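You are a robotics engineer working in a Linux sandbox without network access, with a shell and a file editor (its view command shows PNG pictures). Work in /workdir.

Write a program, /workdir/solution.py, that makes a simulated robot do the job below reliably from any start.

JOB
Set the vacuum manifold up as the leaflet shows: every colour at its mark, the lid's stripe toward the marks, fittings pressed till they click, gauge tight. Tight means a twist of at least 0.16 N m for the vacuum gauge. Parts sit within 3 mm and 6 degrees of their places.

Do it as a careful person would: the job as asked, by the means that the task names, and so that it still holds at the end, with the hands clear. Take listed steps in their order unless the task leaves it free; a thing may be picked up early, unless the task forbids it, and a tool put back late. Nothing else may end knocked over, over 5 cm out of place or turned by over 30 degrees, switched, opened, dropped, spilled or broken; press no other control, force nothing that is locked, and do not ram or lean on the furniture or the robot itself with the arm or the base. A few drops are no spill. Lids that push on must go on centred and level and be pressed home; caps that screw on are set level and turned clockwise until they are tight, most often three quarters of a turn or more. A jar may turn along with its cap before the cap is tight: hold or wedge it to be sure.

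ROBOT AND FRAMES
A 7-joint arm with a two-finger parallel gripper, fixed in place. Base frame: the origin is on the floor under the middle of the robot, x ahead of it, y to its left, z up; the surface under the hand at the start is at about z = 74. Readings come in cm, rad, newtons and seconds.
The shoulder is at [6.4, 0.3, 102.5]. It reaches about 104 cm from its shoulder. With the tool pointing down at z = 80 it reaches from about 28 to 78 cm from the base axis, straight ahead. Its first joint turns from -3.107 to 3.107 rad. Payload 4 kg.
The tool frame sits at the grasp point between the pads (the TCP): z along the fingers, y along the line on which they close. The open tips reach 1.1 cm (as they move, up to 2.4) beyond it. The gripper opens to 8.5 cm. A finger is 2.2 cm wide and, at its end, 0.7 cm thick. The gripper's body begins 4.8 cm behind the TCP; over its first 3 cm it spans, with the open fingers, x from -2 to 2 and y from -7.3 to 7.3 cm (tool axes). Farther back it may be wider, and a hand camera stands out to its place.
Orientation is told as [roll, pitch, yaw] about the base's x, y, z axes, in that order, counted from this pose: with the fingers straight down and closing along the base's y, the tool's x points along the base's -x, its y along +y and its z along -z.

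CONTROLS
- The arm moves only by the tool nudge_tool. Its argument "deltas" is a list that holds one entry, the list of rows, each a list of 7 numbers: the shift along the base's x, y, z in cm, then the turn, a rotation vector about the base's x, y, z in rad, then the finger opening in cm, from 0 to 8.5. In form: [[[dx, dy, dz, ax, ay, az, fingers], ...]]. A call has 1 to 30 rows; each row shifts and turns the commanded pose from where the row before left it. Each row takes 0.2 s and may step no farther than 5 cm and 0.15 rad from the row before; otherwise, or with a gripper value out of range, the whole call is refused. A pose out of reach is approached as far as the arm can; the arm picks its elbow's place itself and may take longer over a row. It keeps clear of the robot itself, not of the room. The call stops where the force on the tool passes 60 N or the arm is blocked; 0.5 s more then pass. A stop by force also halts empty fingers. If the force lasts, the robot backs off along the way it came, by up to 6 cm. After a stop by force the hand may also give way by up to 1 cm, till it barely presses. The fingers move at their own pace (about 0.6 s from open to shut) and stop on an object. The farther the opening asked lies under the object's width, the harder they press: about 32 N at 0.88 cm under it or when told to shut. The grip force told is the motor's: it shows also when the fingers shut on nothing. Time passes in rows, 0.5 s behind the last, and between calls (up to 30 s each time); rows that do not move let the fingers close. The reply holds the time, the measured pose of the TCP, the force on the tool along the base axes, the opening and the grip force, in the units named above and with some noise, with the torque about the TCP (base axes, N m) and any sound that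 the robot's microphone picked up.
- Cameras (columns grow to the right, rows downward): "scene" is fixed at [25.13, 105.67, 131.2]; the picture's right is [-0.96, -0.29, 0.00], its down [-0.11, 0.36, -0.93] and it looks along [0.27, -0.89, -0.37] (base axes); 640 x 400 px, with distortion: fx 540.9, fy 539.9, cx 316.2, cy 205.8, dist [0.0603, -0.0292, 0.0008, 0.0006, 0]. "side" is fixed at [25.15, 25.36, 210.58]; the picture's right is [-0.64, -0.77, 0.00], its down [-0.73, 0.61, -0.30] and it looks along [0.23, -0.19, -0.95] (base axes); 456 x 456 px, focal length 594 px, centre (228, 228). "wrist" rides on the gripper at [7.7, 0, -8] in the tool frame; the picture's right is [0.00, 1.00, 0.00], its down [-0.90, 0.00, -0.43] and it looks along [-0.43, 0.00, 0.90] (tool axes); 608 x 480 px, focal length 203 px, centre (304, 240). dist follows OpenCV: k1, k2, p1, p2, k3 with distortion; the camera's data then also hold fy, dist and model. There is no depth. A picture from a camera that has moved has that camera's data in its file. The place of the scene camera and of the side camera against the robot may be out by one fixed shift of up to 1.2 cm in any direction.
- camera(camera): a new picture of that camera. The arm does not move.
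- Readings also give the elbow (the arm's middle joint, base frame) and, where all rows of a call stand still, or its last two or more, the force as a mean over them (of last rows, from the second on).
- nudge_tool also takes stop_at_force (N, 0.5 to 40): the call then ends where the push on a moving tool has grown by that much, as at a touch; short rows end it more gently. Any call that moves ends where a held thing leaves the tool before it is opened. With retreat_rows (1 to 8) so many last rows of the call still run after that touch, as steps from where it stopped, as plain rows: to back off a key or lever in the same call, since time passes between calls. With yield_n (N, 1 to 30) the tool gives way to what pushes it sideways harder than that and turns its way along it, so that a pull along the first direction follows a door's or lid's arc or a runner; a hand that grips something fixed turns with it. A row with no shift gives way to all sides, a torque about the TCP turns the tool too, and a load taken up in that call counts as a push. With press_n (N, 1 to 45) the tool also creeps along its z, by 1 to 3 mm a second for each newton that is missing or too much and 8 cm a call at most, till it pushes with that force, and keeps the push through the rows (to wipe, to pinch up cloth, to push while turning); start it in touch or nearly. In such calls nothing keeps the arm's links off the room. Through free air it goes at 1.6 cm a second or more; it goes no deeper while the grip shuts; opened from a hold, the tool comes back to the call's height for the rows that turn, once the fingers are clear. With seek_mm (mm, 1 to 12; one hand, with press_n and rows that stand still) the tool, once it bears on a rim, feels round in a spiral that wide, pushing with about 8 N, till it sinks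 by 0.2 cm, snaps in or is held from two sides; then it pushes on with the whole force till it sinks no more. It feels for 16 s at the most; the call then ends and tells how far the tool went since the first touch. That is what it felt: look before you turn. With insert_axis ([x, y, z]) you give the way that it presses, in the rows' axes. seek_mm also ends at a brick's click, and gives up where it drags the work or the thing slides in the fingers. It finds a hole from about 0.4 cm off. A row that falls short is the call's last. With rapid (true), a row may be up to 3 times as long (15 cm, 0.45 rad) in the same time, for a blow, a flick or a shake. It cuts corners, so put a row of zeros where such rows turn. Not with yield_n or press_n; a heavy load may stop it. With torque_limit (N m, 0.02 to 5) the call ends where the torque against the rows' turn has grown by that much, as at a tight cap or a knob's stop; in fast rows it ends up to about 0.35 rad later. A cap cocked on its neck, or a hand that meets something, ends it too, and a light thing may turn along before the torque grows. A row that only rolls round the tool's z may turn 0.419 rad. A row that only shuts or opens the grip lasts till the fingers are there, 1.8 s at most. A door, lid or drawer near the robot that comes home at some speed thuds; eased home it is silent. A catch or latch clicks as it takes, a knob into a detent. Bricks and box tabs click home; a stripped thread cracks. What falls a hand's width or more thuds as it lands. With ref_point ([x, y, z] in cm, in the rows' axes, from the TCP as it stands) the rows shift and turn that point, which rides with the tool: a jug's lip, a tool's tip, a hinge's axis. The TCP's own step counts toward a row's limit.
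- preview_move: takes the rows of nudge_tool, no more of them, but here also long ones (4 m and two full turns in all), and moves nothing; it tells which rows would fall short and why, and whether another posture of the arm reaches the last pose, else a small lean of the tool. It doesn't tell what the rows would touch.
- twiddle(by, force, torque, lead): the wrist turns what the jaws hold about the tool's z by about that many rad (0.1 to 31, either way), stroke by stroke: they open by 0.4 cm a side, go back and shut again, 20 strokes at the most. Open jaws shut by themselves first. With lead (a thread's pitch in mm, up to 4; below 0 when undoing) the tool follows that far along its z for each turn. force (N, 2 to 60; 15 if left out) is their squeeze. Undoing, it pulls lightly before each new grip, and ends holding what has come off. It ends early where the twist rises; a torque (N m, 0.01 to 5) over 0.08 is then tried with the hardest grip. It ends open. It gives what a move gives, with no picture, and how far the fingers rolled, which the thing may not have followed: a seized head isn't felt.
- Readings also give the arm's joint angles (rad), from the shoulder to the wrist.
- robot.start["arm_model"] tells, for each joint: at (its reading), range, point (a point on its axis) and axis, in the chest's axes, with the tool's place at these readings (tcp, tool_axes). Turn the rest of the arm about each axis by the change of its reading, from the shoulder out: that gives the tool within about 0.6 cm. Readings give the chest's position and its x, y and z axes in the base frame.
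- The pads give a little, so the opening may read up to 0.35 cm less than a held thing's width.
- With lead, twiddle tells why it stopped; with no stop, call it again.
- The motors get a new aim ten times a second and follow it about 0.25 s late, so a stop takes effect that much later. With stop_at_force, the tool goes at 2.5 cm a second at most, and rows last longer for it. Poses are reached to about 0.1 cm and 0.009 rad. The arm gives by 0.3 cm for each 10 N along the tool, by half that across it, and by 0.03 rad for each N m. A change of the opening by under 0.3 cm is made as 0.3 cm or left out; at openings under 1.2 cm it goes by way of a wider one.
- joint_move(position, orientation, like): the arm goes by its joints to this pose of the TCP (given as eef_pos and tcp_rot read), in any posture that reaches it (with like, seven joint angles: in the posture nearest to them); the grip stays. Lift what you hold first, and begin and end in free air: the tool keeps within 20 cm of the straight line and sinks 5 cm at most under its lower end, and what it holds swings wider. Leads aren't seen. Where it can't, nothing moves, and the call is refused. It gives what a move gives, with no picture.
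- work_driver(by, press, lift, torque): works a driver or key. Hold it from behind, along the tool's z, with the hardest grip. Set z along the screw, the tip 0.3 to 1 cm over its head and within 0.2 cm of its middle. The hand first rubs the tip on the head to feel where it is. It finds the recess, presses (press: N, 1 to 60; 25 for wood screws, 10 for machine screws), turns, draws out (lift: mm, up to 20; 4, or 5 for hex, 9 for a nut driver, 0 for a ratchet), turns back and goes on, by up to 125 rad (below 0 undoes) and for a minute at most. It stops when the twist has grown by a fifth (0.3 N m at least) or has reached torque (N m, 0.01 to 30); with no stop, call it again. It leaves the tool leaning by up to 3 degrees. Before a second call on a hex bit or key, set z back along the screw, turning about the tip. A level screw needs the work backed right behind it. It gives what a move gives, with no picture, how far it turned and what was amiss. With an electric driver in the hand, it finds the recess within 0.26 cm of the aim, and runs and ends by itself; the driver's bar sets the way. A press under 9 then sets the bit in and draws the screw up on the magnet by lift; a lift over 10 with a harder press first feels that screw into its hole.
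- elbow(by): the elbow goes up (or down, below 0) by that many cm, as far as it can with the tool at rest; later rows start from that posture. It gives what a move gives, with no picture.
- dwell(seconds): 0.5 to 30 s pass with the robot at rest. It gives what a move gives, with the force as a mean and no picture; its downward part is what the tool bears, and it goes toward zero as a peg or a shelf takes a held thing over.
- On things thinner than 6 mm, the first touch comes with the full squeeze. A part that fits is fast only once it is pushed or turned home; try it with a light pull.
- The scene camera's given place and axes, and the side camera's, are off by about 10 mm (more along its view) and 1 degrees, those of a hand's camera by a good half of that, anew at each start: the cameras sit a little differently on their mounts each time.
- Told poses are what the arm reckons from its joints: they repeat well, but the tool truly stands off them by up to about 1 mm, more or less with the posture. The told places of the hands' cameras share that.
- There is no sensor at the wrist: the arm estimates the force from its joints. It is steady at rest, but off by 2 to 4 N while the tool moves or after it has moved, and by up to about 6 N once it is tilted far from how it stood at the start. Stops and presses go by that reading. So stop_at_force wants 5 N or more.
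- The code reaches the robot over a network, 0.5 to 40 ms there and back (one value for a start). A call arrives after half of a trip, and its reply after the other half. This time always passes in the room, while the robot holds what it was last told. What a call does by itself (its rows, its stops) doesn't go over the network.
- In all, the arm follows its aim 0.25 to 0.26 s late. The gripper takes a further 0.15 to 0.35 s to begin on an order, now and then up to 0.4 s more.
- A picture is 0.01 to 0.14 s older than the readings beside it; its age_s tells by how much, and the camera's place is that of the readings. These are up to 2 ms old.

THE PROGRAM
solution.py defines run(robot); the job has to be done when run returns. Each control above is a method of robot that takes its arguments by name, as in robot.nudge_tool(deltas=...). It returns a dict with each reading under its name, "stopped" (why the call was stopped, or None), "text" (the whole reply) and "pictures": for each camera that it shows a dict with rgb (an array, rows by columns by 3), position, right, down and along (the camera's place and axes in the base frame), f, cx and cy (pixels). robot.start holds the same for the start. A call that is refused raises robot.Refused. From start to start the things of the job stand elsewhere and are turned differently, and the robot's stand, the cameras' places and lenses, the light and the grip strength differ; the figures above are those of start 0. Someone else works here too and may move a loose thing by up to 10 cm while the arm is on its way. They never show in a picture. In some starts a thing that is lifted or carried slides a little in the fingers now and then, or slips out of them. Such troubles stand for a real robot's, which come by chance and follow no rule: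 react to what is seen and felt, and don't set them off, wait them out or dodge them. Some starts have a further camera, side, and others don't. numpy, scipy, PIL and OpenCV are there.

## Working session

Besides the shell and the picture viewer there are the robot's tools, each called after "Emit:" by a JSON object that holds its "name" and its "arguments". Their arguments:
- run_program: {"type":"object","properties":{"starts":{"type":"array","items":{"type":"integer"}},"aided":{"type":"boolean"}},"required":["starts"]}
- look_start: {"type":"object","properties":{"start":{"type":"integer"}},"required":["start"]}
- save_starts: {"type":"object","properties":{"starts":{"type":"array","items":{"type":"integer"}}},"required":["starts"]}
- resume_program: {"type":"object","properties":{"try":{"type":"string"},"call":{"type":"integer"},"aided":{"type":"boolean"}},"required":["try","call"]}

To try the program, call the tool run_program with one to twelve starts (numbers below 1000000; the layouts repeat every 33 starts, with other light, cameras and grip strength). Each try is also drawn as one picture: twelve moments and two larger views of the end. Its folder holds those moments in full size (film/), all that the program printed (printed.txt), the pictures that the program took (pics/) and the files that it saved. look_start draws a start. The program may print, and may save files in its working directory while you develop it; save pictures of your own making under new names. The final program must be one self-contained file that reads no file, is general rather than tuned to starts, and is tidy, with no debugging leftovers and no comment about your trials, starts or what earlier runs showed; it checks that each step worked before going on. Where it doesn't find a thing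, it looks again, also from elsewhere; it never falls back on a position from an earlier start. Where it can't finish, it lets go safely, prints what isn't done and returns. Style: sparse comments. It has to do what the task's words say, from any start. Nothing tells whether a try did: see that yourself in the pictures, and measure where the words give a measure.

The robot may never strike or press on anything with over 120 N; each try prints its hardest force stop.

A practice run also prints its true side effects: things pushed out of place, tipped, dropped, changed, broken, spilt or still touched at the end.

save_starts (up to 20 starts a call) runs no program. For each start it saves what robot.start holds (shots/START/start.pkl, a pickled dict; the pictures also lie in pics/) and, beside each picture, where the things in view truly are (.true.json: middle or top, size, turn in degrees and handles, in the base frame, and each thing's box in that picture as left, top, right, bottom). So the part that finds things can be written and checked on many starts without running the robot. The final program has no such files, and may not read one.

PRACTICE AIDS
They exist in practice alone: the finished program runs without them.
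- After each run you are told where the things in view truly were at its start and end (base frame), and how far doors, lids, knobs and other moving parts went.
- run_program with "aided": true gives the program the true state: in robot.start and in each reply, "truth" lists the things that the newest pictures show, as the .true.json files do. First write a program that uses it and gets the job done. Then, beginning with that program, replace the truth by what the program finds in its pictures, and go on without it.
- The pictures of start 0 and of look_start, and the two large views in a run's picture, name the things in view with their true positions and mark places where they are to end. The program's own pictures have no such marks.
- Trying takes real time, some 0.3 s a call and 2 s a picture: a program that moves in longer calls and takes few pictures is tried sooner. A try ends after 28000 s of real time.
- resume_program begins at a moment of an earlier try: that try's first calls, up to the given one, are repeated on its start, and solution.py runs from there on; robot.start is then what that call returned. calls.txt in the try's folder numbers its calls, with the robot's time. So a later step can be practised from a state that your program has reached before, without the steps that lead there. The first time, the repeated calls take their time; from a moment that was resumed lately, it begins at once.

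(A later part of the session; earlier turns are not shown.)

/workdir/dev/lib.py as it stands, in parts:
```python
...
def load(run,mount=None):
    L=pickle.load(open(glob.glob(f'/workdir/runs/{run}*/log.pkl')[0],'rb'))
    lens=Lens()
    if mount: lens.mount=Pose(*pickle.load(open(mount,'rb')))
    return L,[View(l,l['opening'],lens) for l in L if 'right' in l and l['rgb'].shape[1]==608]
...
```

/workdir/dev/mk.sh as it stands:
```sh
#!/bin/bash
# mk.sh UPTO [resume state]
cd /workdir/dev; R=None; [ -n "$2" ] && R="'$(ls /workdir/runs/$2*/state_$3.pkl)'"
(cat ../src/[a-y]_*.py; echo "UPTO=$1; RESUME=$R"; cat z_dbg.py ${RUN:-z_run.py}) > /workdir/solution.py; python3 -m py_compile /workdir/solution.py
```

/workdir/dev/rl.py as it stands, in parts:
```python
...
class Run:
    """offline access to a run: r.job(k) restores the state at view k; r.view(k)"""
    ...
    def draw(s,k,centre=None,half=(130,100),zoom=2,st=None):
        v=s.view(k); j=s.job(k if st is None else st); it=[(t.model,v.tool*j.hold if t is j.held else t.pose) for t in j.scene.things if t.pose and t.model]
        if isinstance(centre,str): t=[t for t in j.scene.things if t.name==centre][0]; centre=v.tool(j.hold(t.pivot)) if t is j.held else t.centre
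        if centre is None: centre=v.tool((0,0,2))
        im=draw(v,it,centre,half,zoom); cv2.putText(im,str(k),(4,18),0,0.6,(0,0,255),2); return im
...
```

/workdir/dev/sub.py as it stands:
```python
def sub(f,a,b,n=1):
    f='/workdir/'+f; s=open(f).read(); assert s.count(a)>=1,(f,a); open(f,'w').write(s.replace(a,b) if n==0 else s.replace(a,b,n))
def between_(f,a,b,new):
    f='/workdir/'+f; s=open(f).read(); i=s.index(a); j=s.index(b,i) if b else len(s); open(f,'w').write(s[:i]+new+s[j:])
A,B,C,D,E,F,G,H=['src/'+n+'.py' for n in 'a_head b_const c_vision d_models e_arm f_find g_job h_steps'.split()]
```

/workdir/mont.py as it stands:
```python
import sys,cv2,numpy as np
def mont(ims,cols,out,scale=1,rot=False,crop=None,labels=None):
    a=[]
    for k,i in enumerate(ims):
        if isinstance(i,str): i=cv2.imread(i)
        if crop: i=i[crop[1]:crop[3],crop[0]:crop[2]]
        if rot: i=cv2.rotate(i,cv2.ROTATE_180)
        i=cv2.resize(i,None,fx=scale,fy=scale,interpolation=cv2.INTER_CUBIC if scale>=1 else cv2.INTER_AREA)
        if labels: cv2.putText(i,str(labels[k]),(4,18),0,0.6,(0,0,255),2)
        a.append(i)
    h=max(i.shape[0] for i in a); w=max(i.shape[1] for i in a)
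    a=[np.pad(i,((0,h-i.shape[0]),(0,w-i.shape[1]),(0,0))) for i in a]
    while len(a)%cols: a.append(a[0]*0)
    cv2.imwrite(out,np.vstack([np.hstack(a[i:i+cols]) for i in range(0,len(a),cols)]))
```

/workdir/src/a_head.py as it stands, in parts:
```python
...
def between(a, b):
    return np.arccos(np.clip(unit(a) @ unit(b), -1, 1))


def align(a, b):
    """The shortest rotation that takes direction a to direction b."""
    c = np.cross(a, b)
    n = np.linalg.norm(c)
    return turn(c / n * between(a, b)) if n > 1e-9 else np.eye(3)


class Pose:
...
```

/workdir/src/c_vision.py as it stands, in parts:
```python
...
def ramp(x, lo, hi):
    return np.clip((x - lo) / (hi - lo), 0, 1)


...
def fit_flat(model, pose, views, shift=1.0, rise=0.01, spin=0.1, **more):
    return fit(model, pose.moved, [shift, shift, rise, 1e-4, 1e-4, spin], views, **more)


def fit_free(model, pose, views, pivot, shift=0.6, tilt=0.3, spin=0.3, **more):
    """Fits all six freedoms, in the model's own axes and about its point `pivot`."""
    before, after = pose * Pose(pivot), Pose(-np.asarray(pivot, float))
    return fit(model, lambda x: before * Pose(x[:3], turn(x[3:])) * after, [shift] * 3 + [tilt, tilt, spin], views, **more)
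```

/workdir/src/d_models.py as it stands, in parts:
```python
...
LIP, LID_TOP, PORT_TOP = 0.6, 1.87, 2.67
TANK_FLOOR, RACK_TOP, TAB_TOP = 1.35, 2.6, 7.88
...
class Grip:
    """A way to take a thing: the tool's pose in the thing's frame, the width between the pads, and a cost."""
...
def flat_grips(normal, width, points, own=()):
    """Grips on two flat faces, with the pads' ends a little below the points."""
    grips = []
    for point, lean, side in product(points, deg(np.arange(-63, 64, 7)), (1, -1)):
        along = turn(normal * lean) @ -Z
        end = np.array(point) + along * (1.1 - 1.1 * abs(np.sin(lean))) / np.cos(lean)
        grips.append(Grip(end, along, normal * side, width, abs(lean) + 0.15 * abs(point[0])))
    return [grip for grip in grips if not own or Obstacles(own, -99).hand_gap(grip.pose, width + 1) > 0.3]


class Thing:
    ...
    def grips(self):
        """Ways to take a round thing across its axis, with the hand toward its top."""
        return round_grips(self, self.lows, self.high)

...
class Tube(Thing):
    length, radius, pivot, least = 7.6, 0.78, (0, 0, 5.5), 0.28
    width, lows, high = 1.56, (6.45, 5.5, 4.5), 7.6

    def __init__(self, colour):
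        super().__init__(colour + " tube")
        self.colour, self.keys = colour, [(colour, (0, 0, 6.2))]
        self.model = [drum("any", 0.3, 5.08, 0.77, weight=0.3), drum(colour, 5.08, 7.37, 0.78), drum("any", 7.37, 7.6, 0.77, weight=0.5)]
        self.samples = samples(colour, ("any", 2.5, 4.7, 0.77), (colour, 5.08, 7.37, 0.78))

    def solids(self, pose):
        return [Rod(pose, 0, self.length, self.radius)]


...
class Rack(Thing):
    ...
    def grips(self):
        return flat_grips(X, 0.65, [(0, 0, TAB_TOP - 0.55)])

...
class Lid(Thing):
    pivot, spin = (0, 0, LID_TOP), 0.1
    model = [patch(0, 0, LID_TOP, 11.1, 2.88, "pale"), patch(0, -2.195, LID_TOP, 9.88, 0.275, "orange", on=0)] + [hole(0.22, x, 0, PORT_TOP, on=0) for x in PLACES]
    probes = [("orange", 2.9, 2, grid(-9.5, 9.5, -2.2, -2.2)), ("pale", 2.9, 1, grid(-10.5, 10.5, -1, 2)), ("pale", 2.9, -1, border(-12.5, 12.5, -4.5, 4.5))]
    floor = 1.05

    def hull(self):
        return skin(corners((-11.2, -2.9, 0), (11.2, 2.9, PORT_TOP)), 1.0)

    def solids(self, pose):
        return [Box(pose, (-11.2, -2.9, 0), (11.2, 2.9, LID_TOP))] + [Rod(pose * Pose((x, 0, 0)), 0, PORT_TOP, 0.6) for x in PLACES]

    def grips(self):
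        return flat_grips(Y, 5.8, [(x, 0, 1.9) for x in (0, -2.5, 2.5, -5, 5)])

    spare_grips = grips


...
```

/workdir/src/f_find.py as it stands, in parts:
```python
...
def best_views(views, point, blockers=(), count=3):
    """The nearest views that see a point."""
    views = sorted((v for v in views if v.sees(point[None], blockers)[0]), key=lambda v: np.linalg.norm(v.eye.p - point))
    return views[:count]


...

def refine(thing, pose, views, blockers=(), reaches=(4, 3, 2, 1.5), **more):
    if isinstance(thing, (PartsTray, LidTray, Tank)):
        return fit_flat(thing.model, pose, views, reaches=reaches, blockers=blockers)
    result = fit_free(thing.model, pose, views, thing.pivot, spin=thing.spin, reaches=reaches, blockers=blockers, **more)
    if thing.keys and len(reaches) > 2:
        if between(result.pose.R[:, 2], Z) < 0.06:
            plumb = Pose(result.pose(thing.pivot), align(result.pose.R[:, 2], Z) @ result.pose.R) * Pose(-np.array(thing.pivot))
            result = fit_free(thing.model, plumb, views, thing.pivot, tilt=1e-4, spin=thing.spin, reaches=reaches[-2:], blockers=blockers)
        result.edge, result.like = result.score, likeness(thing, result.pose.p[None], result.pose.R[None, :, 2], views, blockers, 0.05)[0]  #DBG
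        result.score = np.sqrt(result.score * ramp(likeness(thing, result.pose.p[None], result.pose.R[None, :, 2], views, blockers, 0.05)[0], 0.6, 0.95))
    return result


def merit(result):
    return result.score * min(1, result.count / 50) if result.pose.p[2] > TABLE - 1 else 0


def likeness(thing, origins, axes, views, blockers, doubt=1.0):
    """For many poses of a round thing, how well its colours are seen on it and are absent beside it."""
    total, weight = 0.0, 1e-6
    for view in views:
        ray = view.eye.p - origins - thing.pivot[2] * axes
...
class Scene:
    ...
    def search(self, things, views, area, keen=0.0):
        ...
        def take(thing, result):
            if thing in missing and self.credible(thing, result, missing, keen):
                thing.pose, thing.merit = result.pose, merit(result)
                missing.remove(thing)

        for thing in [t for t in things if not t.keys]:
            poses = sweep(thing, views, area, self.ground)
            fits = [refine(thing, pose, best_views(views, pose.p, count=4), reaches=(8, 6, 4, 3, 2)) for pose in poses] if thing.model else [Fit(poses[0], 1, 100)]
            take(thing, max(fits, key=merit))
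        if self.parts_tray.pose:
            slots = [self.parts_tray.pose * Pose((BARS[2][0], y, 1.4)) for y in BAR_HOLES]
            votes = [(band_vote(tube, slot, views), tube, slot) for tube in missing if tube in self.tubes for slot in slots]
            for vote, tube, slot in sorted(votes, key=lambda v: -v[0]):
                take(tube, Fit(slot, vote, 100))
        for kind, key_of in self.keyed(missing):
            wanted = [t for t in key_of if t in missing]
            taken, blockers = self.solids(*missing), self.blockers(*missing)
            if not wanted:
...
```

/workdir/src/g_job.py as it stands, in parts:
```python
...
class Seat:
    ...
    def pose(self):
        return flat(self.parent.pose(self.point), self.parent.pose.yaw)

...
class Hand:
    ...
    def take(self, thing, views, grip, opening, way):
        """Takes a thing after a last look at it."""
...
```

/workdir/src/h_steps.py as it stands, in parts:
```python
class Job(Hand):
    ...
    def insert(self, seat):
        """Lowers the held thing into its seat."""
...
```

```bash
cd /workdir; cat src/h_steps*; cat dev/z_dbg.py dev/z_run.py; cat dev/rl.py dev/lib.py; cat lg.sh
```

```text
class Job(Hand):
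    """The leaflet's steps."""

    def sight(self, seat, view):
        """Refines the place of a seat's parent from a picture taken just over it."""
        scene = self.scene
        for thing in [t for t in (scene.tank, scene.rack, scene.lid) if seat.parent.rides_on(t)]:
            blockers = scene.blockers(thing, self.held, scene.tank) + self.held.opaque(self.arm.pose * self.hold)
            result = fit_flat(thing.model, thing.pose, [view], shift=0.15, spin=0.015, reaches=(6, 4, 2.5, 1.5), blockers=blockers)
            log("  sight", thing.name, "%.2f %d" % (result.score, result.count), result.x[[0, 1, 5]] * (1, 1, 57.3) if result.count else 0, result.spread[:2] if result.count else 0)  #DBG
            if result.count > 40 and result.score > 0.2:
                scene.place(thing, result.pose)

    def hover(self, seat, gap):
        """Sets the held thing upright just over its seat, by pictures of both."""
        arm = self.arm
        for _ in range(3):
            view = self.look()
            self.check_hold(view)
            self.sight(seat, view)
            now = arm.pose * self.hold
            if len(seat.yaws) < 3:
                want = min(seat.target().poses, key=lambda pose: abs(wrap(pose.yaw - now.yaw)))
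            else:
                want = Pose(seat.pose.p, align(now.R[:, 2], Z) @ now.R)
            want += (seat.depth + gap) * Z
            error = now.twist_to(want)
            log("  hover error", error)  #DBG
            self.move(arm.exact(want * self.hold.inv()), step=0.5, swing=0.05)
            if np.linalg.norm(error[:2]) < 0.2 and np.linalg.norm(error[3:]) < 0.04:
                break
        self.move(arm.exact(want * self.hold.inv()), step=0.5)

    def offset(self, seat):
        """The held thing's distance beside its seat, and its height over it."""
        off = (self.arm.pose * self.hold).p - seat.pose.p
        return np.hypot(*off[:2]), off[2]

    def where(self, seat):  #DBG
        now = self.arm.pose * self.hold  #DBG
        return "%s tilt %s F %s" % ((now.p - seat.pose.p) @ seat.pose.R, (now.R[:2, 2] * 57.3).round(1), self.arm.force)  #DBG

    def push(self, force, rows=2, **options):
        self.arm.stay(rows, press_n=force, insert_axis=[0, 0, -1], **options)
        log("  push", force, options, {k: v for k, v in self.arm.reply.items() if k not in KNOWN})  #DBG
        return "click" in self.arm.reply["text"]

    def insert(self, seat):
        """Lowers the held thing into its seat."""
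        arm, thing = self.arm, self.held
        for attempt in range(4):
            self.hover(seat, 0.45)
            log("  over", self.where(seat))  #DBG
            if seat.depth > 1 or not thing.keys:
                arm.move(arm.aim + -(0.45 + min(seat.depth, 1)) * Z, step=0.2, stop_at_force=6)
            else:
                arm.move(arm.aim + -(0.45 + seat.depth + 0.1) * Z, step=0.12, stop_at_force=5)
            log("  lowered", self.where(seat), bool(arm.stopped))  #DBG
            if self.offset(seat)[1] > seat.depth - 0.35:
                self.push(6, seek_mm=(2 if thing.keys else 3) + 0.5 * attempt)
                log("  sought", self.where(seat))  #DBG
            aside, height = self.offset(seat)
            if height < max(seat.depth - 0.35, 0.2) and aside < 0.45:
                if height > 0.3 and seat.depth > 1:
                    arm.move(arm.aim + -(height - 0.4) * Z, step=0.4, stop_at_force=8)
                    arm.move(arm.aim + -(self.offset(seat)[1] + 0.3) * Z, step=0.15, stop_at_force=6)
                    log("  down", self.where(seat), bool(arm.stopped))  #DBG
                if self.offset(seat)[1] < max(0.6, seat.spare + 0.1):
                    return
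            self.move(arm.aim + (seat.depth + 0.8 - self.offset(seat)[1]) * Z, step=0.4)
        raise Setback("it does not go in")

    def bring(self, thing, views, seat):
        """Takes a thing and sets it into its seat. It is still held afterwards."""
        choice = self.choose(thing, thing.grips(), seat.target())
        if not choice:
            return False
        self.take(thing, views, *choice)
        self.carry(seat.target())
        self.insert(seat)
        return True

    def rests(self, thing):
        """Poses in which a thing can lie on a bare part of the table, well in reach."""
        scene = self.scene
        obstacles = scene.obstacles(thing)
        size = max(thing.length / 2, 2) if thing.keys else 10
        spots = scene.ground.bare[(scene.ground.bare[:, :2] % 2 == 0).all(1)]
        spots = spots[np.abs(np.linalg.norm(spots[:, :2], axis=1) - 52) < 16]
        space = np.array([min(obstacles.solids and min(s.distance(p + 0.5 * Z) for s in obstacles.solids), scene.ground.margin(p) - 1, size + 5) for p in spots])
        poses = []
        for spot in spots[np.argsort(-space + 0.03 * np.linalg.norm(spots - thing.centre, axis=1))[:1 if thing.keys else 12]]:
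            for yaw in deg(np.arange(0, 360, 15)):
                if thing.keys:
                    side = heading(thing.pose.R[2]) if not thing.upright else 0
                    pose = Pose(spot + (thing.radius + 0.1) * Z, turn(Z * yaw) @ turn(-Y * PI / 2) @ turn(-Z * side)) * Pose(-np.array(thing.pivot))
                else:
                    pose = flat(spot, yaw)
                points = pose(thing.hull())
                if Obstacles(obstacles.solids, 0).gap(points) > 1.2 and scene.ground.margin(points).min() > 1:
                    poses.append(pose)
        return poses

    def shift(self, thing, views, seat):
        """Lays a thing where it can be taken well."""
        before, poses = thing.pose, []
        for pose in self.rests(thing):
            thing.pose = pose
            for grip, _ in self.takes(thing, sorted(thing.grips(), key=lambda g: g.cost)[:24])[:4]:
                if reachable(pose * grip.pose) and (not seat or self.puts(thing, grip.pose, grip.width, seat.target())):
                    poses.append(pose)
                    break
        thing.pose = before
        choice = self.choose(thing, thing.spare_grips(), Target(poses))
        if not choice:
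            return False
        self.take(thing, views, *choice)
        self.set_down(self.carry(Target(poses)))
        return True

    def set_down(self, end):
        self.move(self.arm.exact(end + 1 * Z), step=1.5)
        self.arm.move(self.arm.exact(end + -0.1 * Z), step=0.2, stop_at_force=6)
        self.let_go()

    def take_from_above(self, thing, views, turned=0.0):
        """Grips a seated thing along its axis, such that the wrist can then turn it by an angle."""
        grips = [g for g in thing.grips() if g.pose.R[2, 2] < -0.999]
        spin = Pose(thing.pose.p, turn(Z * turned)) * Pose(-thing.pose.p)
        wing = thing.pose.R[:, 0]
        others = self.scene.obstacles(thing)
        options = self.takes(thing, grips)
        options.sort(key=lambda o: abs(wrap(heading((thing.pose * o[0].pose).R[:, 0]) + turned / 2 - heading(thing.centre - SHOULDER))))
        for grip, opening in options:
            tool = thing.pose * grip.pose
            half = Pose(tool.p, turn(Z * turned / 2) @ tool.R)
            if others.hand_gap(spin * tool, grip.width + 0.45) > 0.15:
                for way, q in plans(self.arm.q, self.arm.aim, tool + 3.5 * Z, self.clearance(opening), [tool, half, spin * tool]):
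                    self.take(thing, views, grip, opening, way)
                    return
        raise Setback("no grip from above")

    def tighten(self, gauge, views):
        self.take_from_above(gauge, views)
        arm = self.arm
        for _ in range(6):
            arm.read(self.robot.twiddle(by=12.0, force=15, torque=0.22, lead=1.0))
            log("  twiddle", arm.pose.p, arm.stopped, arm.reply["fingers rolled"])  #DBG
            if "torque asked" in arm.reply["text"]:
                break
        self.let_go()
        return "torque asked" in arm.reply["text"] or True

    def click(self, seat):
        """Presses the held fitting till it clicks."""
        heard = False
        for force in (12, 18, 25, 32, 40):
            heard = self.push(force, 8)
            log("  pressed", force, self.where(seat), heard)  #DBG
            if heard:
                break
        self.arm.move(self.arm.pose + 0.02 * Z)
        log("  eased", self.where(seat))  #DBG
        return heard

    def finish_stopcock(self, stopcock, views, seat):
        arm = self.arm
        goal = self.scene.tank.pose.yaw - PI / 2
        self.take_from_above(stopcock, views, wrap(goal - stopcock.pose.yaw))
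        for k in range(3):
            angle = wrap(goal - (arm.pose * self.hold).yaw)
            log("  turn %.1f" % np.degrees(angle))  #DBG
            if abs(angle) < 0.03:
                break
            axis = (arm.pose * self.hold).p
            self.move(*[Pose(axis, turn(Z * angle * t)) * Pose(-axis) * arm.aim for t in (0.5, 1)], swing=0.1)
            self.check_hold(self.look())
        heard = self.click(seat)
        self.let_go()
        return heard

    def install(self, thing, seat):
        scene = self.scene
        pressed = False
        for attempt in range(TRIES):
            try:
                log(thing.name, "attempt", attempt)  #DBG
                views = self.find(thing)
                log("  at", thing.pose.p, thing.pose.R[:, 2], "yaw %.1f" % np.degrees(thing.pose.yaw), "merit %.2f" % thing.merit, "seat", seat.pose.p)  #DBG
                if not seat.holds(thing):
                    if self.bring(thing, views, seat):
                        pressed = (thing is scene.plug or thing in scene.columns or thing is scene.lid) and self.click(seat)
                        self.let_go()
                    elif not self.shift(thing, views, seat):
                        raise Setback("no grip")
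                    continue
                if thing is scene.gauge:
                    self.tighten(thing, views)
                elif thing in scene.stopcocks:
                    self.finish_stopcock(thing, views, seat)
                elif thing is scene.rack and np.cos(thing.pose.yaw - scene.tank.pose.yaw) < 0:
                    thing.pose = thing.pose * flat((0, 0, 0), PI)
                thing.done, thing.parent = True, seat.parent
                return True
            except Setback as setback:
                log("  SETBACK", setback)  #DBG
                self.recover()
        return False

    def recover(self):
        arm = self.arm
        if self.held and arm.opening > max(self.width - 0.5, 0.1):
            raise RuntimeError("still holding")
        if self.held:
            self.held.pose = None
        self.held, self.hold = None, None
        arm.stay(1, grip=max(arm.grip, arm.opening + 0.6))
        self.rise(min(arm.pose.p[2] + 7, 100))

    def steps(self):
        scene = self.scene
        x = dict(zip(ORDER, PLACES))
        yield scene.gauge, Seat(scene.tank, GAUGE_PORT - 0.5 * Z, 0.5)
        yield scene.rack, Seat(scene.tank, (0, 0, TANK_FLOOR), RIM_Z - TANK_FLOOR, (0, PI))
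        for tube in scene.tubes:
            yield tube, Seat(scene.rack, (x[tube.colour], 0, 0.35), RACK_TOP - 0.35, spare=1.6)
        yield scene.lid, Seat(scene.tank, (0, 0, RIM_Z - LIP), LIP, (0,))
        for fitting in scene.stopcocks + [scene.plug]:
            yield fitting, Seat(scene.lid, (x[fitting.colour], 0, PORT_TOP - LUER), LUER)
        for column, stopcock in zip(scene.columns, scene.stopcocks):
            yield column, Seat(stopcock, (0, 0, stopcock.length - LUER), LUER)
import pickle, time, os, traceback
np.set_printoptions(precision=2, suppress=True, linewidth=250)
_T0 = time.time(); _S = dict(calls=0, clock=0, views=[])
def log(*a):
    with open("log.txt", "a") as f: print("%4d %5.0f" % (_S["calls"], _S["clock"]), *[np.array(x).round(2) if isinstance(x, tuple) else x for x in a], file=f)
class Spy:
    def __init__(s, robot): s.r = robot; s.start = robot.start; s.Refused = robot.Refused
    def __getattr__(s, name):
        def call(**kw):
            _S["calls"] += 1; r = getattr(s.r, name)(**kw); _S["clock"] = r.get("clock", _S["clock"])
            with open("replies.txt", "a") as f: print(_S["calls"], name, {k: v for k, v in kw.items() if k != "deltas"}, len(kw.get("deltas", [[]])[0]), r["text"].replace("\n", " | "), file=f)
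            return r
        return call
def state(job):
    P = lambda p: None if p is None else (p.p, p.R)
    g = job.scene.ground
    return dict(calls=_S["calls"], mount=P(job.lens.mount), table=job.lens.table, things={t.name: (P(t.pose), t.merit, t.done) for t in job.scene.things},
                held=job.held and job.held.name, hold=P(job.hold), opening=job.arm.opening, q=job.arm.q, aim=P(job.arm.aim), rounds=job.rounds)
def restore(job, d, ground=None):
    P = lambda p: None if p is None else Pose(*p)
    job.lens.mount, job.lens.table, job.rounds = P(d["mount"]), d["table"], d["rounds"]
    for t in job.scene.things:
        p, t.merit, t.done = d["things"][t.name]; t.pose = P(p)
    for t, seat in job.steps():
        if t.done: t.parent = seat.parent
    if ground: job.scene.ground = Ground.__new__(Ground); job.scene.ground.__dict__ = ground
    job.arm.aim = P(d["aim"]); job.arm.grip = min(d["opening"], 8.5)
_look = Hand.look
def look(self):
    v = _look(self); _S["views"].append(state(self)); pickle.dump(_S["views"], open("views.pkl", "wb")); log("  look", len(_S["views"]) - 1); return v
Hand.look = look
def mark(job, name):
    pickle.dump((state(job), job.scene.ground.__dict__), open("state_%d.pkl" % _S["calls"], "wb")); log("MARK", name, "real %.0f" % (time.time() - _T0))
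def begin(robot, resume=None):
    job = Job(Spy(robot))
    if resume:
        d, g = pickle.load(open(resume, "rb")); restore(job, d, g); _S["calls"] = d["calls"]
    return job

KNOWN={'clock','eef_pos','tcp_rot','force','torque','opening','gripper_force','joint angles','elbow',"joints allow a turn about the tool's z of",'chest position','chest axes','text','pictures','mean force'}
def run(robot):
    job = begin(robot, RESUME)
    try:
        if not RESUME:
            job.survey(); mark(job, "survey")
        for k, (thing, seat) in enumerate(job.steps()):
            if not thing.done and k < UPTO:
                ok = job.install(thing, seat); mark(job, thing.name + " " + str(ok))
                if not ok: print("failed", thing.name); break
    except Exception:
        log(traceback.format_exc()); print(traceback.format_exc()[-600:])
from lib import *
import json
exec(compile(open('/workdir/dev/z_dbg.py').read().split('_look =')[0].replace('def log(','def _log('),'dbg','exec'),globals())
np.set_printoptions(precision=2,suppress=True,linewidth=200)
def log(*a): print(*a)
import lib
class Run:
    """offline access to a run: r.job(k) restores the state at view k; r.view(k)"""
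    def __init__(s,name):
        s.d=glob.glob(f'/workdir/runs/{name}')[0]; s.S=pickle.load(open(s.d+'/views.pkl','rb'))
        s.files=sorted(glob.glob(s.d+'/pics/*_wrist.png'))[-len(s.S):]
        st=sorted(glob.glob(s.d+'/state_*.pkl')); s.ground=pickle.load(open(st[0],'rb'))[1] if st else None
        s.lens=Lens(); s.lens.mount=Pose(*s.S[-1]['mount']); s.lens.table=s.S[-1]['table']
    def view(s,k):
        j=json.load(open(s.files[k][:-4]+'.json')); j['rgb']=cv2.imread(s.files[k])[:,:,::-1]
        return View(j,s.S[k]['opening'],s.lens)
    def job(s,k=-1,st=None):
        d=s.S[k] if st is None else pickle.load(open(s.d+f'/state_{st}.pkl','rb'))[0]
        j=Job.__new__(Job); j.lens=Lens(); j.scene=Scene(); j.arm=Arm.__new__(Arm); restore(j,d,s.ground)
        j.arm.q=d['q']; j.arm.opening=d['opening']; j.arm.pose=j.arm.aim
        j.held=next((t for t in j.scene.things if t.name==d['held']),None); j.hold=d['hold'] and Pose(*d['hold']); j.width=d['opening']
        return j
    def draw(s,k,centre=None,half=(130,100),zoom=2,st=None):
        v=s.view(k); j=s.job(k if st is None else st); it=[(t.model,v.tool*j.hold if t is j.held else t.pose) for t in j.scene.things if t.pose and t.model]
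        if isinstance(centre,str): t=[t for t in j.scene.things if t.name==centre][0]; centre=v.tool(j.hold(t.pivot)) if t is j.held else t.centre
        if centre is None: centre=v.tool((0,0,2))
        im=draw(v,it,centre,half,zoom); cv2.putText(im,str(k),(4,18),0,0.6,(0,0,255),2); return im
def T(j,name): return [t for t in j.scene.things if t.name==name][0]
if __name__=='__main__':
    # rl.py RUN cols zoom half centre|- views...
    r=Run(sys.argv[1]); z=float(sys.argv[3]); h=int(sys.argv[4]); c=None if sys.argv[5]=='-' else sys.argv[5]
    mont([r.draw(int(k.split(':')[0]),c,(h,int(h*.8)),z,int(k.split(':')[1]) if ':' in k else None) for k in sys.argv[6:]],int(sys.argv[2]),'/workdir/v/a.png')
import sys,glob,pickle,os
sys.path.insert(0,'/workdir')
_ns={}
for _f in sorted(glob.glob('/workdir/src/[a-y]_*.py')):
    exec(compile(open(_f).read(),_f,'exec'),globals())
from mont import mont
np.set_printoptions(precision=3,suppress=True,linewidth=200)
def draw(view,items,centre=None,half=40,zoom=5,blockers=()):
    im=np.clip(view.rgb*255,0,255).astype(np.uint8)[:,:,::-1]
    if centre is None: c=view.centre; 
    else: c=view.project(centre)[0]
    hx,hy=(half,half) if np.isscalar(half) else half
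    M=np.array([[zoom,0,zoom*(hx-c[0])],[0,zoom,zoom*(hy-c[1])]],float)
    im=cv2.warpAffine(im,M,(int(2*hx*zoom),int(2*hy*zoom)),flags=cv2.INTER_CUBIC)
    for model,pose in items:
        P,uv,n,o=outline(model,pose,view,1.5,blockers)
        for u in uv@M[:,:2].T+M[:,2]: cv2.circle(im,(int(round(u[0])),int(round(u[1]))),1 if zoom>2 else 0,(255,0,255),-1)
    return im
from scipy.optimize import least_squares
def hull_dist(view,pts,uv):
    a=view.project(pts)[0]; o=cv2.convexHull(a.astype(np.float32),returnPoints=False).ravel(); a=a[o]
    s=np.roll(a,-1,0)-a; n=np.c_[s[:,1],-s[:,0]]/(np.linalg.norm(s,axis=1)[:,None]+1e-9)
    return (uv@n.T-(a*n).sum(1)).max(1)
def measure(fn,par,inst,sig=(1,1,1,.1,.1,.3),reaches=(5,3,2,2),blockers=(),psig=0.3,quiet=False):
    """inst: list of [pose, views, extra kwargs]"""
    names=list(par); p=np.array([par[k] for k in names],float); p0=p.copy(); sig=np.array(sig,float)
    poses=[i[0] for i in inst]
    for reach in reaches:
        obs=[]
        for j,i in enumerate(inst):
            m=fn(**dict(zip(names,p)),**(i[2] if len(i)>2 else {}))
            for v in i[1]:
                P,uv,n,o=outline(m,poses[j],v,1.5,blockers)
                if not len(uv): continue
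                off,s=find_edges(m,v,uv,n,o,reach); k=s>0.4
                obs.append((j,v,(uv+n*off[:,None])[k],o[k]))
        def res(x):
            out=[(x[:len(p)]-p0)/psig]; ms=[fn(**dict(zip(names,x[:len(p)])),**(i[2] if len(i)>2 else {})) for i in inst]
            T=[poses[j].moved(x[len(p)+6*j:len(p)+6*j+6]) for j in range(len(inst))]
            for j in range(len(inst)): out.append(x[len(p)+6*j:len(p)+6*j+6]/sig)
            for j,v,uv,o in obs:
                for k in set(o): out.append(hull_dist(v,T[j](ms[j][k].points),uv[o==k]))
            return np.concatenate(out)
        r=least_squares(res,np.r_[p,np.zeros(6*len(inst))],loss='cauchy',f_scale=reach/4,max_nfev=12,diff_step=None)
        p=r.x[:len(p)]; poses=[poses[j].moved(r.x[len(p)+6*j:len(p)+6*j+6]) for j in range(len(inst))]
    if not quiet:
        print({k:round(float(v),3) for k,v in zip(names,p)},'mad %.2f'%np.median(np.abs(r.fun)))
        for q in poses: print('   ',q.p,'yaw %.1f'%np.degrees(q.yaw),'z',q.R[:,2])
    return dict(zip(names,p)),poses
def load(run,mount=None):
    L=pickle.load(open(glob.glob(f'/workdir/runs/{run}*/log.pkl')[0],'rb'))
    lens=Lens()
    if mount: lens.mount=Pose(*pickle.load(open(mount,'rb')))
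    return L,[View(l,l['opening'],lens) for l in L if 'right' in l and l['rgb'].shape[1]==608]
def loadx(run):
    d=glob.glob(f'/workdir/runs/{run}*')[0]
    L=pickle.load(open(d+'/log.pkl','rb')); st=pickle.load(open(d+'/state.pkl','rb'))
    lens=Lens(); lens.mount=Pose(*st['mount']); lens.table=st['table']
    return [View(l,l['opening'],lens) for l in L],Pose(*st['tank'])

def wire(view,solids,scale=1):
    im=np.clip(view.rgb*255,0,255).astype(np.uint8)[:,:,::-1].copy(); im=cv2.resize(im,None,fx=scale,fy=scale)
    for b in solids:
        c=corners(-b.half,b.half)
        for i,j in combinations(range(8),2):
            if (c[i]!=c[j]).sum()==1:
                uv,d=view.project(b.pose(np.linspace(c[i],c[j],40)))
                for u in uv[d>1]*scale: cv2.circle(im,(int(u[0]),int(u[1])),1,(255,0,255),-1)
    return im
def log(*a): pass
#!/bin/bash
# lg.sh RUN [from] [n]
grep -v "  look" /workdir/runs/$1/log.txt | tail -n +${2:-1} | head -${3:-60} | cut -c1-${4:-200}
```

View /workdir/start0/pics/000_scene.png

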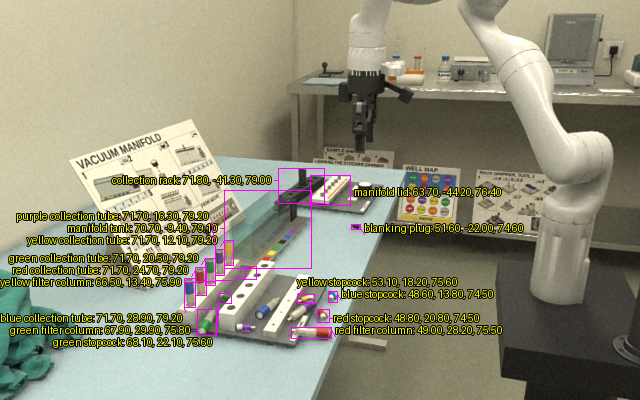

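```bash
cd /workdir; ls runs/021_start1/*.pkl; grep -v "  look" runs/021_start1/log.txt | awk '/manifold lid|^ *[0-9]+ +[0-9]+ lid attempt 0/{f=1} f' | head -50 | cut -c1-220; grep -n "left the tool\|slid" runs/021_start1/replies.txt | head -3 | cut -c1-900
```

```text
runs/021_start1/state_345.pkl
runs/021_start1/state_643.pkl
runs/021_start1/views.pkl
 345   654 lid attempt 0
 349   657   refit lid tray 0.75 445 [-0.03  0.03 -0.  ]
 349   657   refit lid 0.82 656 [0.05 0.   0.15]
 349   657   searched ['red stopcock'] missing ['red stopcock']
 349   657   at [ 64.03 -41.32  75.18] [0.04 0.   1.  ] yaw -88.6 merit 0.82 seat [68.96 -7.22 83.6 ]
 349   657   grip cost 0.12 open 6.90 lean 7 [-0.12  0.    2.88] axis [-0.12  0.   -0.99] tried 1
 353   663   last look 0.86 335, all 0.83 [-0.03  0.1  -0.05]
 355   666   at grip [ 0.02 -0.11  0.01] [-0.3 -0.3  1.8] None
 356   667   shut 5.80 of 5.80 43.6 [ 0.1 -0.5  1.5] None
 359   669   hold firm 0.41 314 [ 0.02  0.14  0.01 -0.   -0.01  0.   -0.  ] slid 0.78 [ 0.11  0.02  0.68  0.   -0.    0.   -0.  ]
 360   673   SETBACK stopped in row 15: the held thing left the tool; the commanded pose is now the measured one
 362   675 lid attempt 1
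 377   711   refit parts tray 0.74 917 [0.   0.08 0.  ]
 377   711   refit lid 0.39 393 [-0.07  0.26 -0.96]
 377   711   refit green stopcock 0.78 21 [0.04 0.03 0.03]
 377   711   searched ['lid', 'red stopcock'] missing ['lid', 'red stopcock']
 401   761   refit lid 0.07 209 [ 0.2  -0.08 -0.2 ]
 401   761   searched ['lid', 'red stopcock'] missing ['red stopcock']
 405   766   refit lid 0.11 660 [0.36 0.04 0.04]
 405   766   searched ['lid', 'red stopcock'] missing ['lid', 'red stopcock']
 419   793   refit lid 0.10 218 [ 0.26 -0.09 -0.21]
 419   793   searched ['lid', 'red stopcock'] missing ['lid', 'red stopcock']
 429   806   SETBACK not found
 431   818 lid attempt 2
 435   822   refit lid 0.10 212 [ 0.2  -0.05  0.03]
 435   822   searched ['lid'] missing ['lid']
 449   851   refit parts tray 0.81 1272 [-0.05  0.06 -0.01]
 449   851   refit lid 0.04 524 [-0.04  0.06 -0.21]
 449   851   refit green stopcock 0.00 0 [0. 0. 0.]
 449   851   searched ['lid'] missing []
 453   855   refit lid 0.08 165 [ 0.39 -0.2  -0.07]
 453   855   searched ['lid'] missing ['lid']
 467   882   refit parts tray 0.81 1106 [-0.06  0.01 -0.01]
 467   882   refit lid 0.08 559 [-0.35 -0.07 -0.23]
 467   882   refit green stopcock 0.53 89 [-0.09 -0.01  0.08]
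 467   882   searched ['lid'] missing ['lid']
 481   907   refit lid 0.05 189 [-0.07 -0.21 -0.13]
 481   907   searched ['lid'] missing ['lid']
 495   940   refit parts tray 0.74 967 [-0.04  0.1  -0.01]
 495   940   refit lid 0.22 474 [ 0.31  0.27 -0.49]
 495   940   refit green stopcock 0.75 28 [-0.04  0.27  0.01]
 495   940   searched ['lid'] missing ['lid']
 505   952   SETBACK not found
 507   965 lid attempt 3
 511   969   refit lid 0.07 211 [ 0.3   0.06 -0.12]
 511   969   searched ['lid'] missing ['lid']
 525   998   refit parts tray 0.83 1057 [ 0.03  0.07 -0.  ]
 525   998   refit lid 0.07 483 [ 0.24  0.16 -0.22]
 525   998   refit green stopcock 0.71 71 [ 0.01 -0.01  0.04]
 525   998   searched ['lid'] missing ['lid']
47:360 nudge_tool {} 17 clock: 673.1 | eef_pos: [68.03, -15.05, 90.78] | tcp_rot: [-0.01, -0.118, -1.596] | force: [-0.7, 0.7, 2.6] | torque: [-0.06, -0.34, 0.13] | opening: 0.0 | gripper_force: 34.7 | joint angles: [-0.223, 0.901, -0.103, 0.904, 0.206, 1.339, 1.656] | elbow: [38.0, -7.82, 128.6] | joints allow a turn about the tool's z of: [5.236, -1.571] | chest position: [-0.01, 0.01, 102.48] | chest axes: [[1.0, 0.0001, 0.0], [-0.0001, 1.0, 0.0], [0.0, 0.0, 1.0]] | stopped in row 15: the held thing left the tool; the commanded pose is now the measured one
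```

```bash
cd /workdir; cat tr.py; python3 - <<'E'
import sys; sys.path.insert(0,'/workdir')
import json,glob
f=sorted(glob.glob('/workdir/shots/1/pics/*.true.json'))
print(f)
for t in json.load(open(f[0])): print(t)
E
```

```text
import json
def truth(s):
    T={}
    for c in ['scene','wrist','side']:
        try:
            for t in json.load(open(f'/workdir/shots/{s}/pics/000_{c}.true.json'))['things']: T[t['name']]=t
        except Exception as e: pass
    return T
['/workdir/shots/1/pics/000_scene.true.json', '/workdir/shots/1/pics/000_side.true.json', '/workdir/shots/1/pics/000_wrist.true.json']
time_s
things
```

```bash
cd /workdir/dev; cat > /tmp/e1.py <<'E'
from sub import *
sub(D,'''        grips.append(Grip(end, along, normal * side, width, abs(lean) + 0.15 * abs(point[0])))''','''        grips.append(Grip(end, along, normal * side, width, abs(lean) + 0.15 * abs(point[0]) + 0.2 * (point[2] - points[0][2])))''')
sub(D,"return flat_grips(X, 0.65, [(0, 0, TAB_TOP - 0.55)])","return flat_grips(X, 0.65, [(0, 0, TAB_TOP - depth) for depth in (1.5, 0.55)])")
sub(D,"[(x, 0, 1.9) for x in (0, -2.5, 2.5, -5, 5)]","[(x, 0, 1.75) for x in (0, -2.5, 2.5, -5, 5)]")
sub(D,"pivot, spin = (0, 0, LID_TOP), 0.1","pivot, spin, least = (0, 0, LID_TOP), 0.1, 0.55")
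sub(D,"width, lows, high = 1.56, (6.45, 5.5, 4.5), 7.6","width, lows, high = 1.56, (5.7, 6.45, 4.7), 7.6")
between_(F,"def refine(","def merit(",'''def refine(thing, pose, views, blockers=(), reaches=(4, 3, 2, 1.5), **more):
    if isinstance(thing, (PartsTray, LidTray, Tank)):
        return fit_flat(thing.model, pose, views, reaches=reaches, blockers=blockers)
    result = fit_free(thing.model, pose, views, thing.pivot, spin=thing.spin, reaches=reaches, blockers=blockers, **more)
    if len(reaches) > 2 and between(result.pose.R[:, 2], Z) < 0.06:
        plumb = Pose(result.pose(thing.pivot), align(result.pose.R[:, 2], Z) @ result.pose.R) * Pose(-np.array(thing.pivot))
        plumb = fit_free(thing.model, plumb, views, thing.pivot, tilt=1e-4, spin=thing.spin, reaches=reaches[-2:], blockers=blockers)
        result = plumb if thing.keys or plumb.score > 0.93 * result.score else result
    if len(reaches) > 2 and thing.keys:
        result.edge, result.like = result.score, likeness(thing, result.pose.p[None], result.pose.R[None, :, 2], views, blockers, 0.05)[0]  #DBG
        result.score = np.sqrt(result.score * ramp(likeness(thing, result.pose.p[None], result.pose.R[None, :, 2], views, blockers, 0.05)[0], 0.6, 0.95))
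    return result


def along_row(thing, result, views, blockers=()):
    """A fit of the lid or rack, or a better one a few holes farther along."""
    others = [refine(thing, result.pose * Pose((3.3 * k, 0, 0)), views, blockers, (5, 3, 2, 1.5)) for k in (-2, -1, 1, 2) if result.score < 1.4 * thing.least]
    return max([result] + others, key=merit)


''')
sub(F,'''            take(thing, max(fits, key=merit))
''','''            best = max(fits, key=merit)
            take(thing, along_row(thing, best, best_views(views, best.pose.p, count=4)) if thing in (self.lid, self.rack) else best)
''')
sub(H,'''        for force in (12, 18, 25, 32, 40):''','''        for force in (12, 18, 25, 32, 40) if self.held.keys else (15,):''')
E
python3 /tmp/e1.py; ./mk.sh 10 021_start1 345
```

```text
Traceback (most recent call last):
  File "/tmp/e1.py", line 1, in <module>
    from sub import *
ModuleNotFoundError: No module named 'sub'
```

Emit:
{"name": "resume_program", "arguments": {"try": "021_start1", "call": 345}}

```text
start 1: the program ran to its end; ended at 1772 s after 758 calls; force stops 0; side effects: none; picture: runs/022_start1/film.png
truly, at the start (base frame, cm): manifold tank middle [68.4, -10.3, 79.1], turned -93.0 degrees; collection rack middle [81.5, -45.6, 78.8], turned -32.0 degrees; manifold lid middle [64.0, -41.2, 76.4], turned -88.0 degrees; red collection tube middle [71.7, 24.7, 79.2], turned -90.0 degrees; yellow collection tube middle [71.7, 12.1, 79.2], turned -90.0 degrees; green collection tube middle [71.7, 20.5, 79.2], turned -90.0 degrees; blue collection tube middle [71.7, 28.9, 79.2], turned -90.0 degrees; purple collection tube middle [71.7, 16.3, 79.2], turned -90.0 degrees; red stopcock middle [55.4, 12.1, 77.1], turned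 -90.0 degrees; red filter column middle [47.8, 20.9, 74.8], turned -157.0 degrees; yellow stopcock middle [58.7, 23.9, 75.6], turned -70.0 degrees; yellow filter column middle [60.4, 14.2, 75.9], turned -20.0 degrees; green stopcock middle [69.2, 24.2, 75.6], turned -2.0 degrees; green filter column middle [48.8, 13.3, 75.2], turned -179.0 degrees; blanking plug middle [47.7, -30.3, 74.6], turned 74.0 degrees; blue stopcock middle [53.5, 24.5, 75.6], turned 13.0 degrees
truly, at the end (base frame, cm): manifold tank middle [68.4, -10.3, 79.1], turned -92.0 degrees; collection rack middle [69.0, -7.2, 79.3], turned -92.0 degrees; manifold lid middle [68.9, -7.1, 84.9], turned -92.0 degrees; red collection tube middle [69.5, 1.0, 79.5], turned -77.0 degrees; yellow collection tube middle [69.3, -2.3, 79.5], turned 118.0 degrees; green collection tube middle [69.1, -5.5, 79.5], turned -157.0 degrees; blue collection tube middle [68.9, -12.1, 79.5], turned 103.0 degrees; purple collection tube middle [68.7, -15.4, 79.5], turned 133.0 degrees; red stopcock middle [76.5, 1.6, 74.5], turned -165.0 degrees; red filter column middle [47.8, 20.9, 74.8], turned -157.0 degrees; yellow stopcock middle [58.7, 23.9, 75.6], turned -70.0 degrees; yellow filter column middle [60.4, 14.2, 75.9], turned -20.0 degrees; green stopcock middle [69.2, 24.2, 75.6], turned -2.0 degrees; green filter column middle [48.8, 13.3, 75.2], turned -179.0 degrees; blanking plug middle [47.7, -30.3, 74.6], turned 74.0 degrees; blue stopcock middle [53.5, 24.5, 75.6], turned 13.0 degrees
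failed red stopcock
```

```bash
cd /workdir/dev; PYTHONPATH=/workdir/dev python3 /tmp/e1.py; cd ..; ./lg.sh 022_start1 1 75 230
```

```text
 345     0 lid attempt 0
 349   657   refit lid tray 0.72 446 [-0.04  0.   -0.  ]
 349   657   refit lid 0.80 656 [ 0.03 -0.04  0.16]
 349   657   searched ['red stopcock'] missing ['red stopcock']
 349   657   at [ 64.01 -41.36  75.2 ] [0.04 0.   1.  ] yaw -88.7 merit 0.80 seat [68.96 -7.22 83.6 ]
 349   657   grip cost 0.12 open 6.90 lean 7 [-0.12  0.    2.88] axis [-0.12  0.   -0.99] tried 1
 353   663   last look 0.86 335, all 0.81 [-0.02  0.16 -0.05]
 355   666   at grip [-0.08 -0.01 -0.02] [-0.1  0.5  1.9] None
 356   667   shut 5.80 of 5.80 43.0 [-0.6  1.9  1.8] None
 359   669   hold firm 0.75 315 [-0.04  0.03  0.04 -0.   -0.01 -0.    0.  ] slid 0.77 [-0.04  0.02  0.1  -0.01 -0.   -0.    0.  ]
 361   673   hold firm 0.67 315 [ 0.01 -0.    0.02  0.   -0.   -0.    0.  ] slid 0.68 [ 0.02 -0.01  0.08  0.01  0.    0.   -0.  ]
 361   673   sight tank 0.00 0 0 0
 361   673   hover error [-0.31 -0.45 -2.53 -0.   -0.01 -0.01]
 363   675   hold firm 0.67 315 [-0.   -0.    0.01 -0.    0.    0.   -0.  ] slid 0.68 [ 0.   -0.01  0.06 -0.    0.    0.   -0.  ]
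 363   675   sight tank 0.00 0 0 0
 363   675   hover error [ 0.03 -0.    0.03 -0.    0.    0.  ]
 365   676   over [0.05 0.06 1.08] tilt [ 0. -0.] F [-0.9 -1.   0.5]
 366   678   lowered [0.03 0.09 0.55] tilt [-0.1  0.3] F [-0.6 -0.3  0.8] True
 367   683   push 6 {'seek_mm': 3.0} {'stopped': 'stopped in row 2: it sank and bears again, or is held from two sides; the commanded pose is now the measured one', 'the tool went since the first touch': [-0.19, 0.07, -0.58], 'sto
 367   683   sought [-0.03 -0.12 -0.05] tilt [0.1 0. ] F [-0.6 -0.3  3.1]
 368   685   push 12 {} {'stopped': None}
 368   685   pressed 12 [-0.04 -0.08 -0.05] tilt [ 0.2 -0. ] F [-3.5  0.5 10.9] False
 369   687   push 18 {} {'stopped': None}
 369   687   pressed 18 [-0.05 -0.06 -0.04] tilt [0.1 0. ] F [-4.6  0.6 16.9] False
 370   689   push 25 {} {'stopped': None}
 370   689   pressed 25 [-0.04 -0.05 -0.04] tilt [0.1 0.1] F [-7.2  0.6 23.9] False
 371   691   push 32 {} {'stopped': None}
 371   691   pressed 32 [-0.03 -0.04 -0.04] tilt [-0.1  0.1] F [-10.6   0.9  30.7] False
 372   693   push 40 {} {'stopped': None}
 372   693   pressed 40 [-0.04 -0.03 -0.06] tilt [-0.2  0.2] F [-13.6   1.3  36.9] False
 373   694   eased [-0.01 -0.03 -0.09] tilt [-0.1  0.2] F [-14.2   1.4  37.3]
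 377   699 lid attempt 1
 383   712   refit lid 0.68 670 [ 0.05 -0.11  0.1 ]
 383   712   searched ['red stopcock'] missing ['red stopcock']
 383   712   at [68.91 -7.32 83.61] [ 0.03 -0.    1.  ] yaw -92.6 merit 0.68 seat [68.96 -7.22 83.6 ]
 383   712 MARK lid True real 139
 383   712 red stopcock attempt 0
 552   966   SETBACK not found
 554   981 red stopcock attempt 1
 722  1235   SETBACK not found
 724  1248 red stopcock attempt 2
 840  1407   refit red stopcock 0.13 153 [ 0.01 -0.02 -0.01]
 840  1407   searched ['red stopcock'] missing ['red stopcock']
 873  1453   refit red stopcock 0.00 370 [ 0.03 -0.04  0.15]
 873  1453   searched ['red stopcock'] missing ['red stopcock']
 901  1483   SETBACK not found
 903  1496 red stopcock attempt 3
 907  1500   refit parts tray 0.55 379 [-0.05 -0.   -0.  ]
 907  1500   refit yellow column 0.78 255 [-0.   -0.01  0.13]
 907  1500   refit green column 0.42 277 [-0.13 -0.02 -0.22]
 907  1500   refit red stopcock 0.63 204 [ 0.02  0.   -0.03]
 907  1500   at [55.82 11.92 75.85] [-0.29  0.31  0.91] yaw 175.5 merit 0.63 seat [69.29  0.5  85.91]
 907  1500   grip cost 0.12 open 2.25 lean 25 [0.   0.   4.77] axis [ 0.  0. -1.] tried 1
 911  1504   last look 0.42 50, all 0.54 [-0.01  0.01 -0.01]
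 913  1507   at grip [0.01 0.03 0.04] [-0.4 -0.9  1.7] None
 914  1508   shut 1.12 of 1.15 44.1 [-0.2 -0.3  1.7] None
 917  1510   hold firm 0.37 21 [-0.01 -0.   -0.01  0.   -0.    0.   -0.  ] slid 0.49 [-0.03  0.02 -0.02 -0.   -0.02 -0.    0.02]
 919  1513   hold firm 0.40 20 [-0.01 -0.   -0.01  0.   -0.    0.    0.01] slid 0.49 [-0.02 -0.    0.05  0.   -0.04  0.    0.  ]
 919  1513   sight tank 0.00 0 0 0
 919  1513   sight lid 0.11 271 [0.26 0.13 0.36] [0.03 0.07]
 919  1513   hover error [ 0.21  0.33  1.68 -0.01 -0.   -0.  ]
 921  1514   hold firm 0.38 20 [-0.01 -0.01 -0.    0.   -0.    0.    0.  ] slid 0.53 [-0.01  0.01  0.04 -0.   -0.04 -0.    0.01]
 921  1514   sight tank 0.00 0 0 0
 921  1514   sight lid 0.05 281 [-0.16  0.04 -0.41] [0.05 0.1 ]
 921  1514   hover error [ 0.1  -0.12  0.1  -0.01 -0.04  0.  ]
 923  1517   over [0.04 0.08 1.34] tilt [-0.1 -0.3] F [ 0.1 -0.6  1.7]
 924  1520   lowered [0.01 0.07 0.3 ] tilt [-0.1 -0.3] F [-1.6  0.2  2.4] True
 928  1524 red stopcock attempt 4
 933  1529   refit red stopcock 0.12 172 [-0.14  0.08  0.1 ]
 933  1529   searched ['red stopcock'] missing ['red stopcock']
1101  1760   SETBACK not found
1103  1772 MARK red stopcock False real 1548
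```

```bash
cd /workdir/dev; grep -n "look" ../runs/022_start1/log.txt | awk '$2>=905 && $2<=935 || $2<384' | head -30 | tr '\n' ';'
```

```text
2: 347   656   look 0;3: 349   657   look 1;9: 353   663   look 2;10: 353   663   last look 0.86 335, all 0.81 [-0.02  0.16 -0.05];13: 359   669   look 3;15: 361   673   look 4;19: 363   675   look 5;39: 380   702   look 6;40: 383   712   look 7;312: 905  1499   look 264;313: 907  1500   look 265;320: 911  1504   look 266;321: 911  1504   last look 0.42 50, all 0.54 [-0.01  0.01 -0.01];324: 917  1510   look 267;326: 919  1513   look 268;331: 921  1514   look 269;339: 931  1528   look 270;340: 933  1529   look 271;343: 935  1532   look 272;
```

```bash
cd /workdir/dev; python3 - <<'E'
from rl import *
r=Run('022_start1')
mont([r.draw(k,None,(150,120),2) for k in (4,266,268,269)],2,'/workdir/v/a.png')
E
```

```text
(no output)
```

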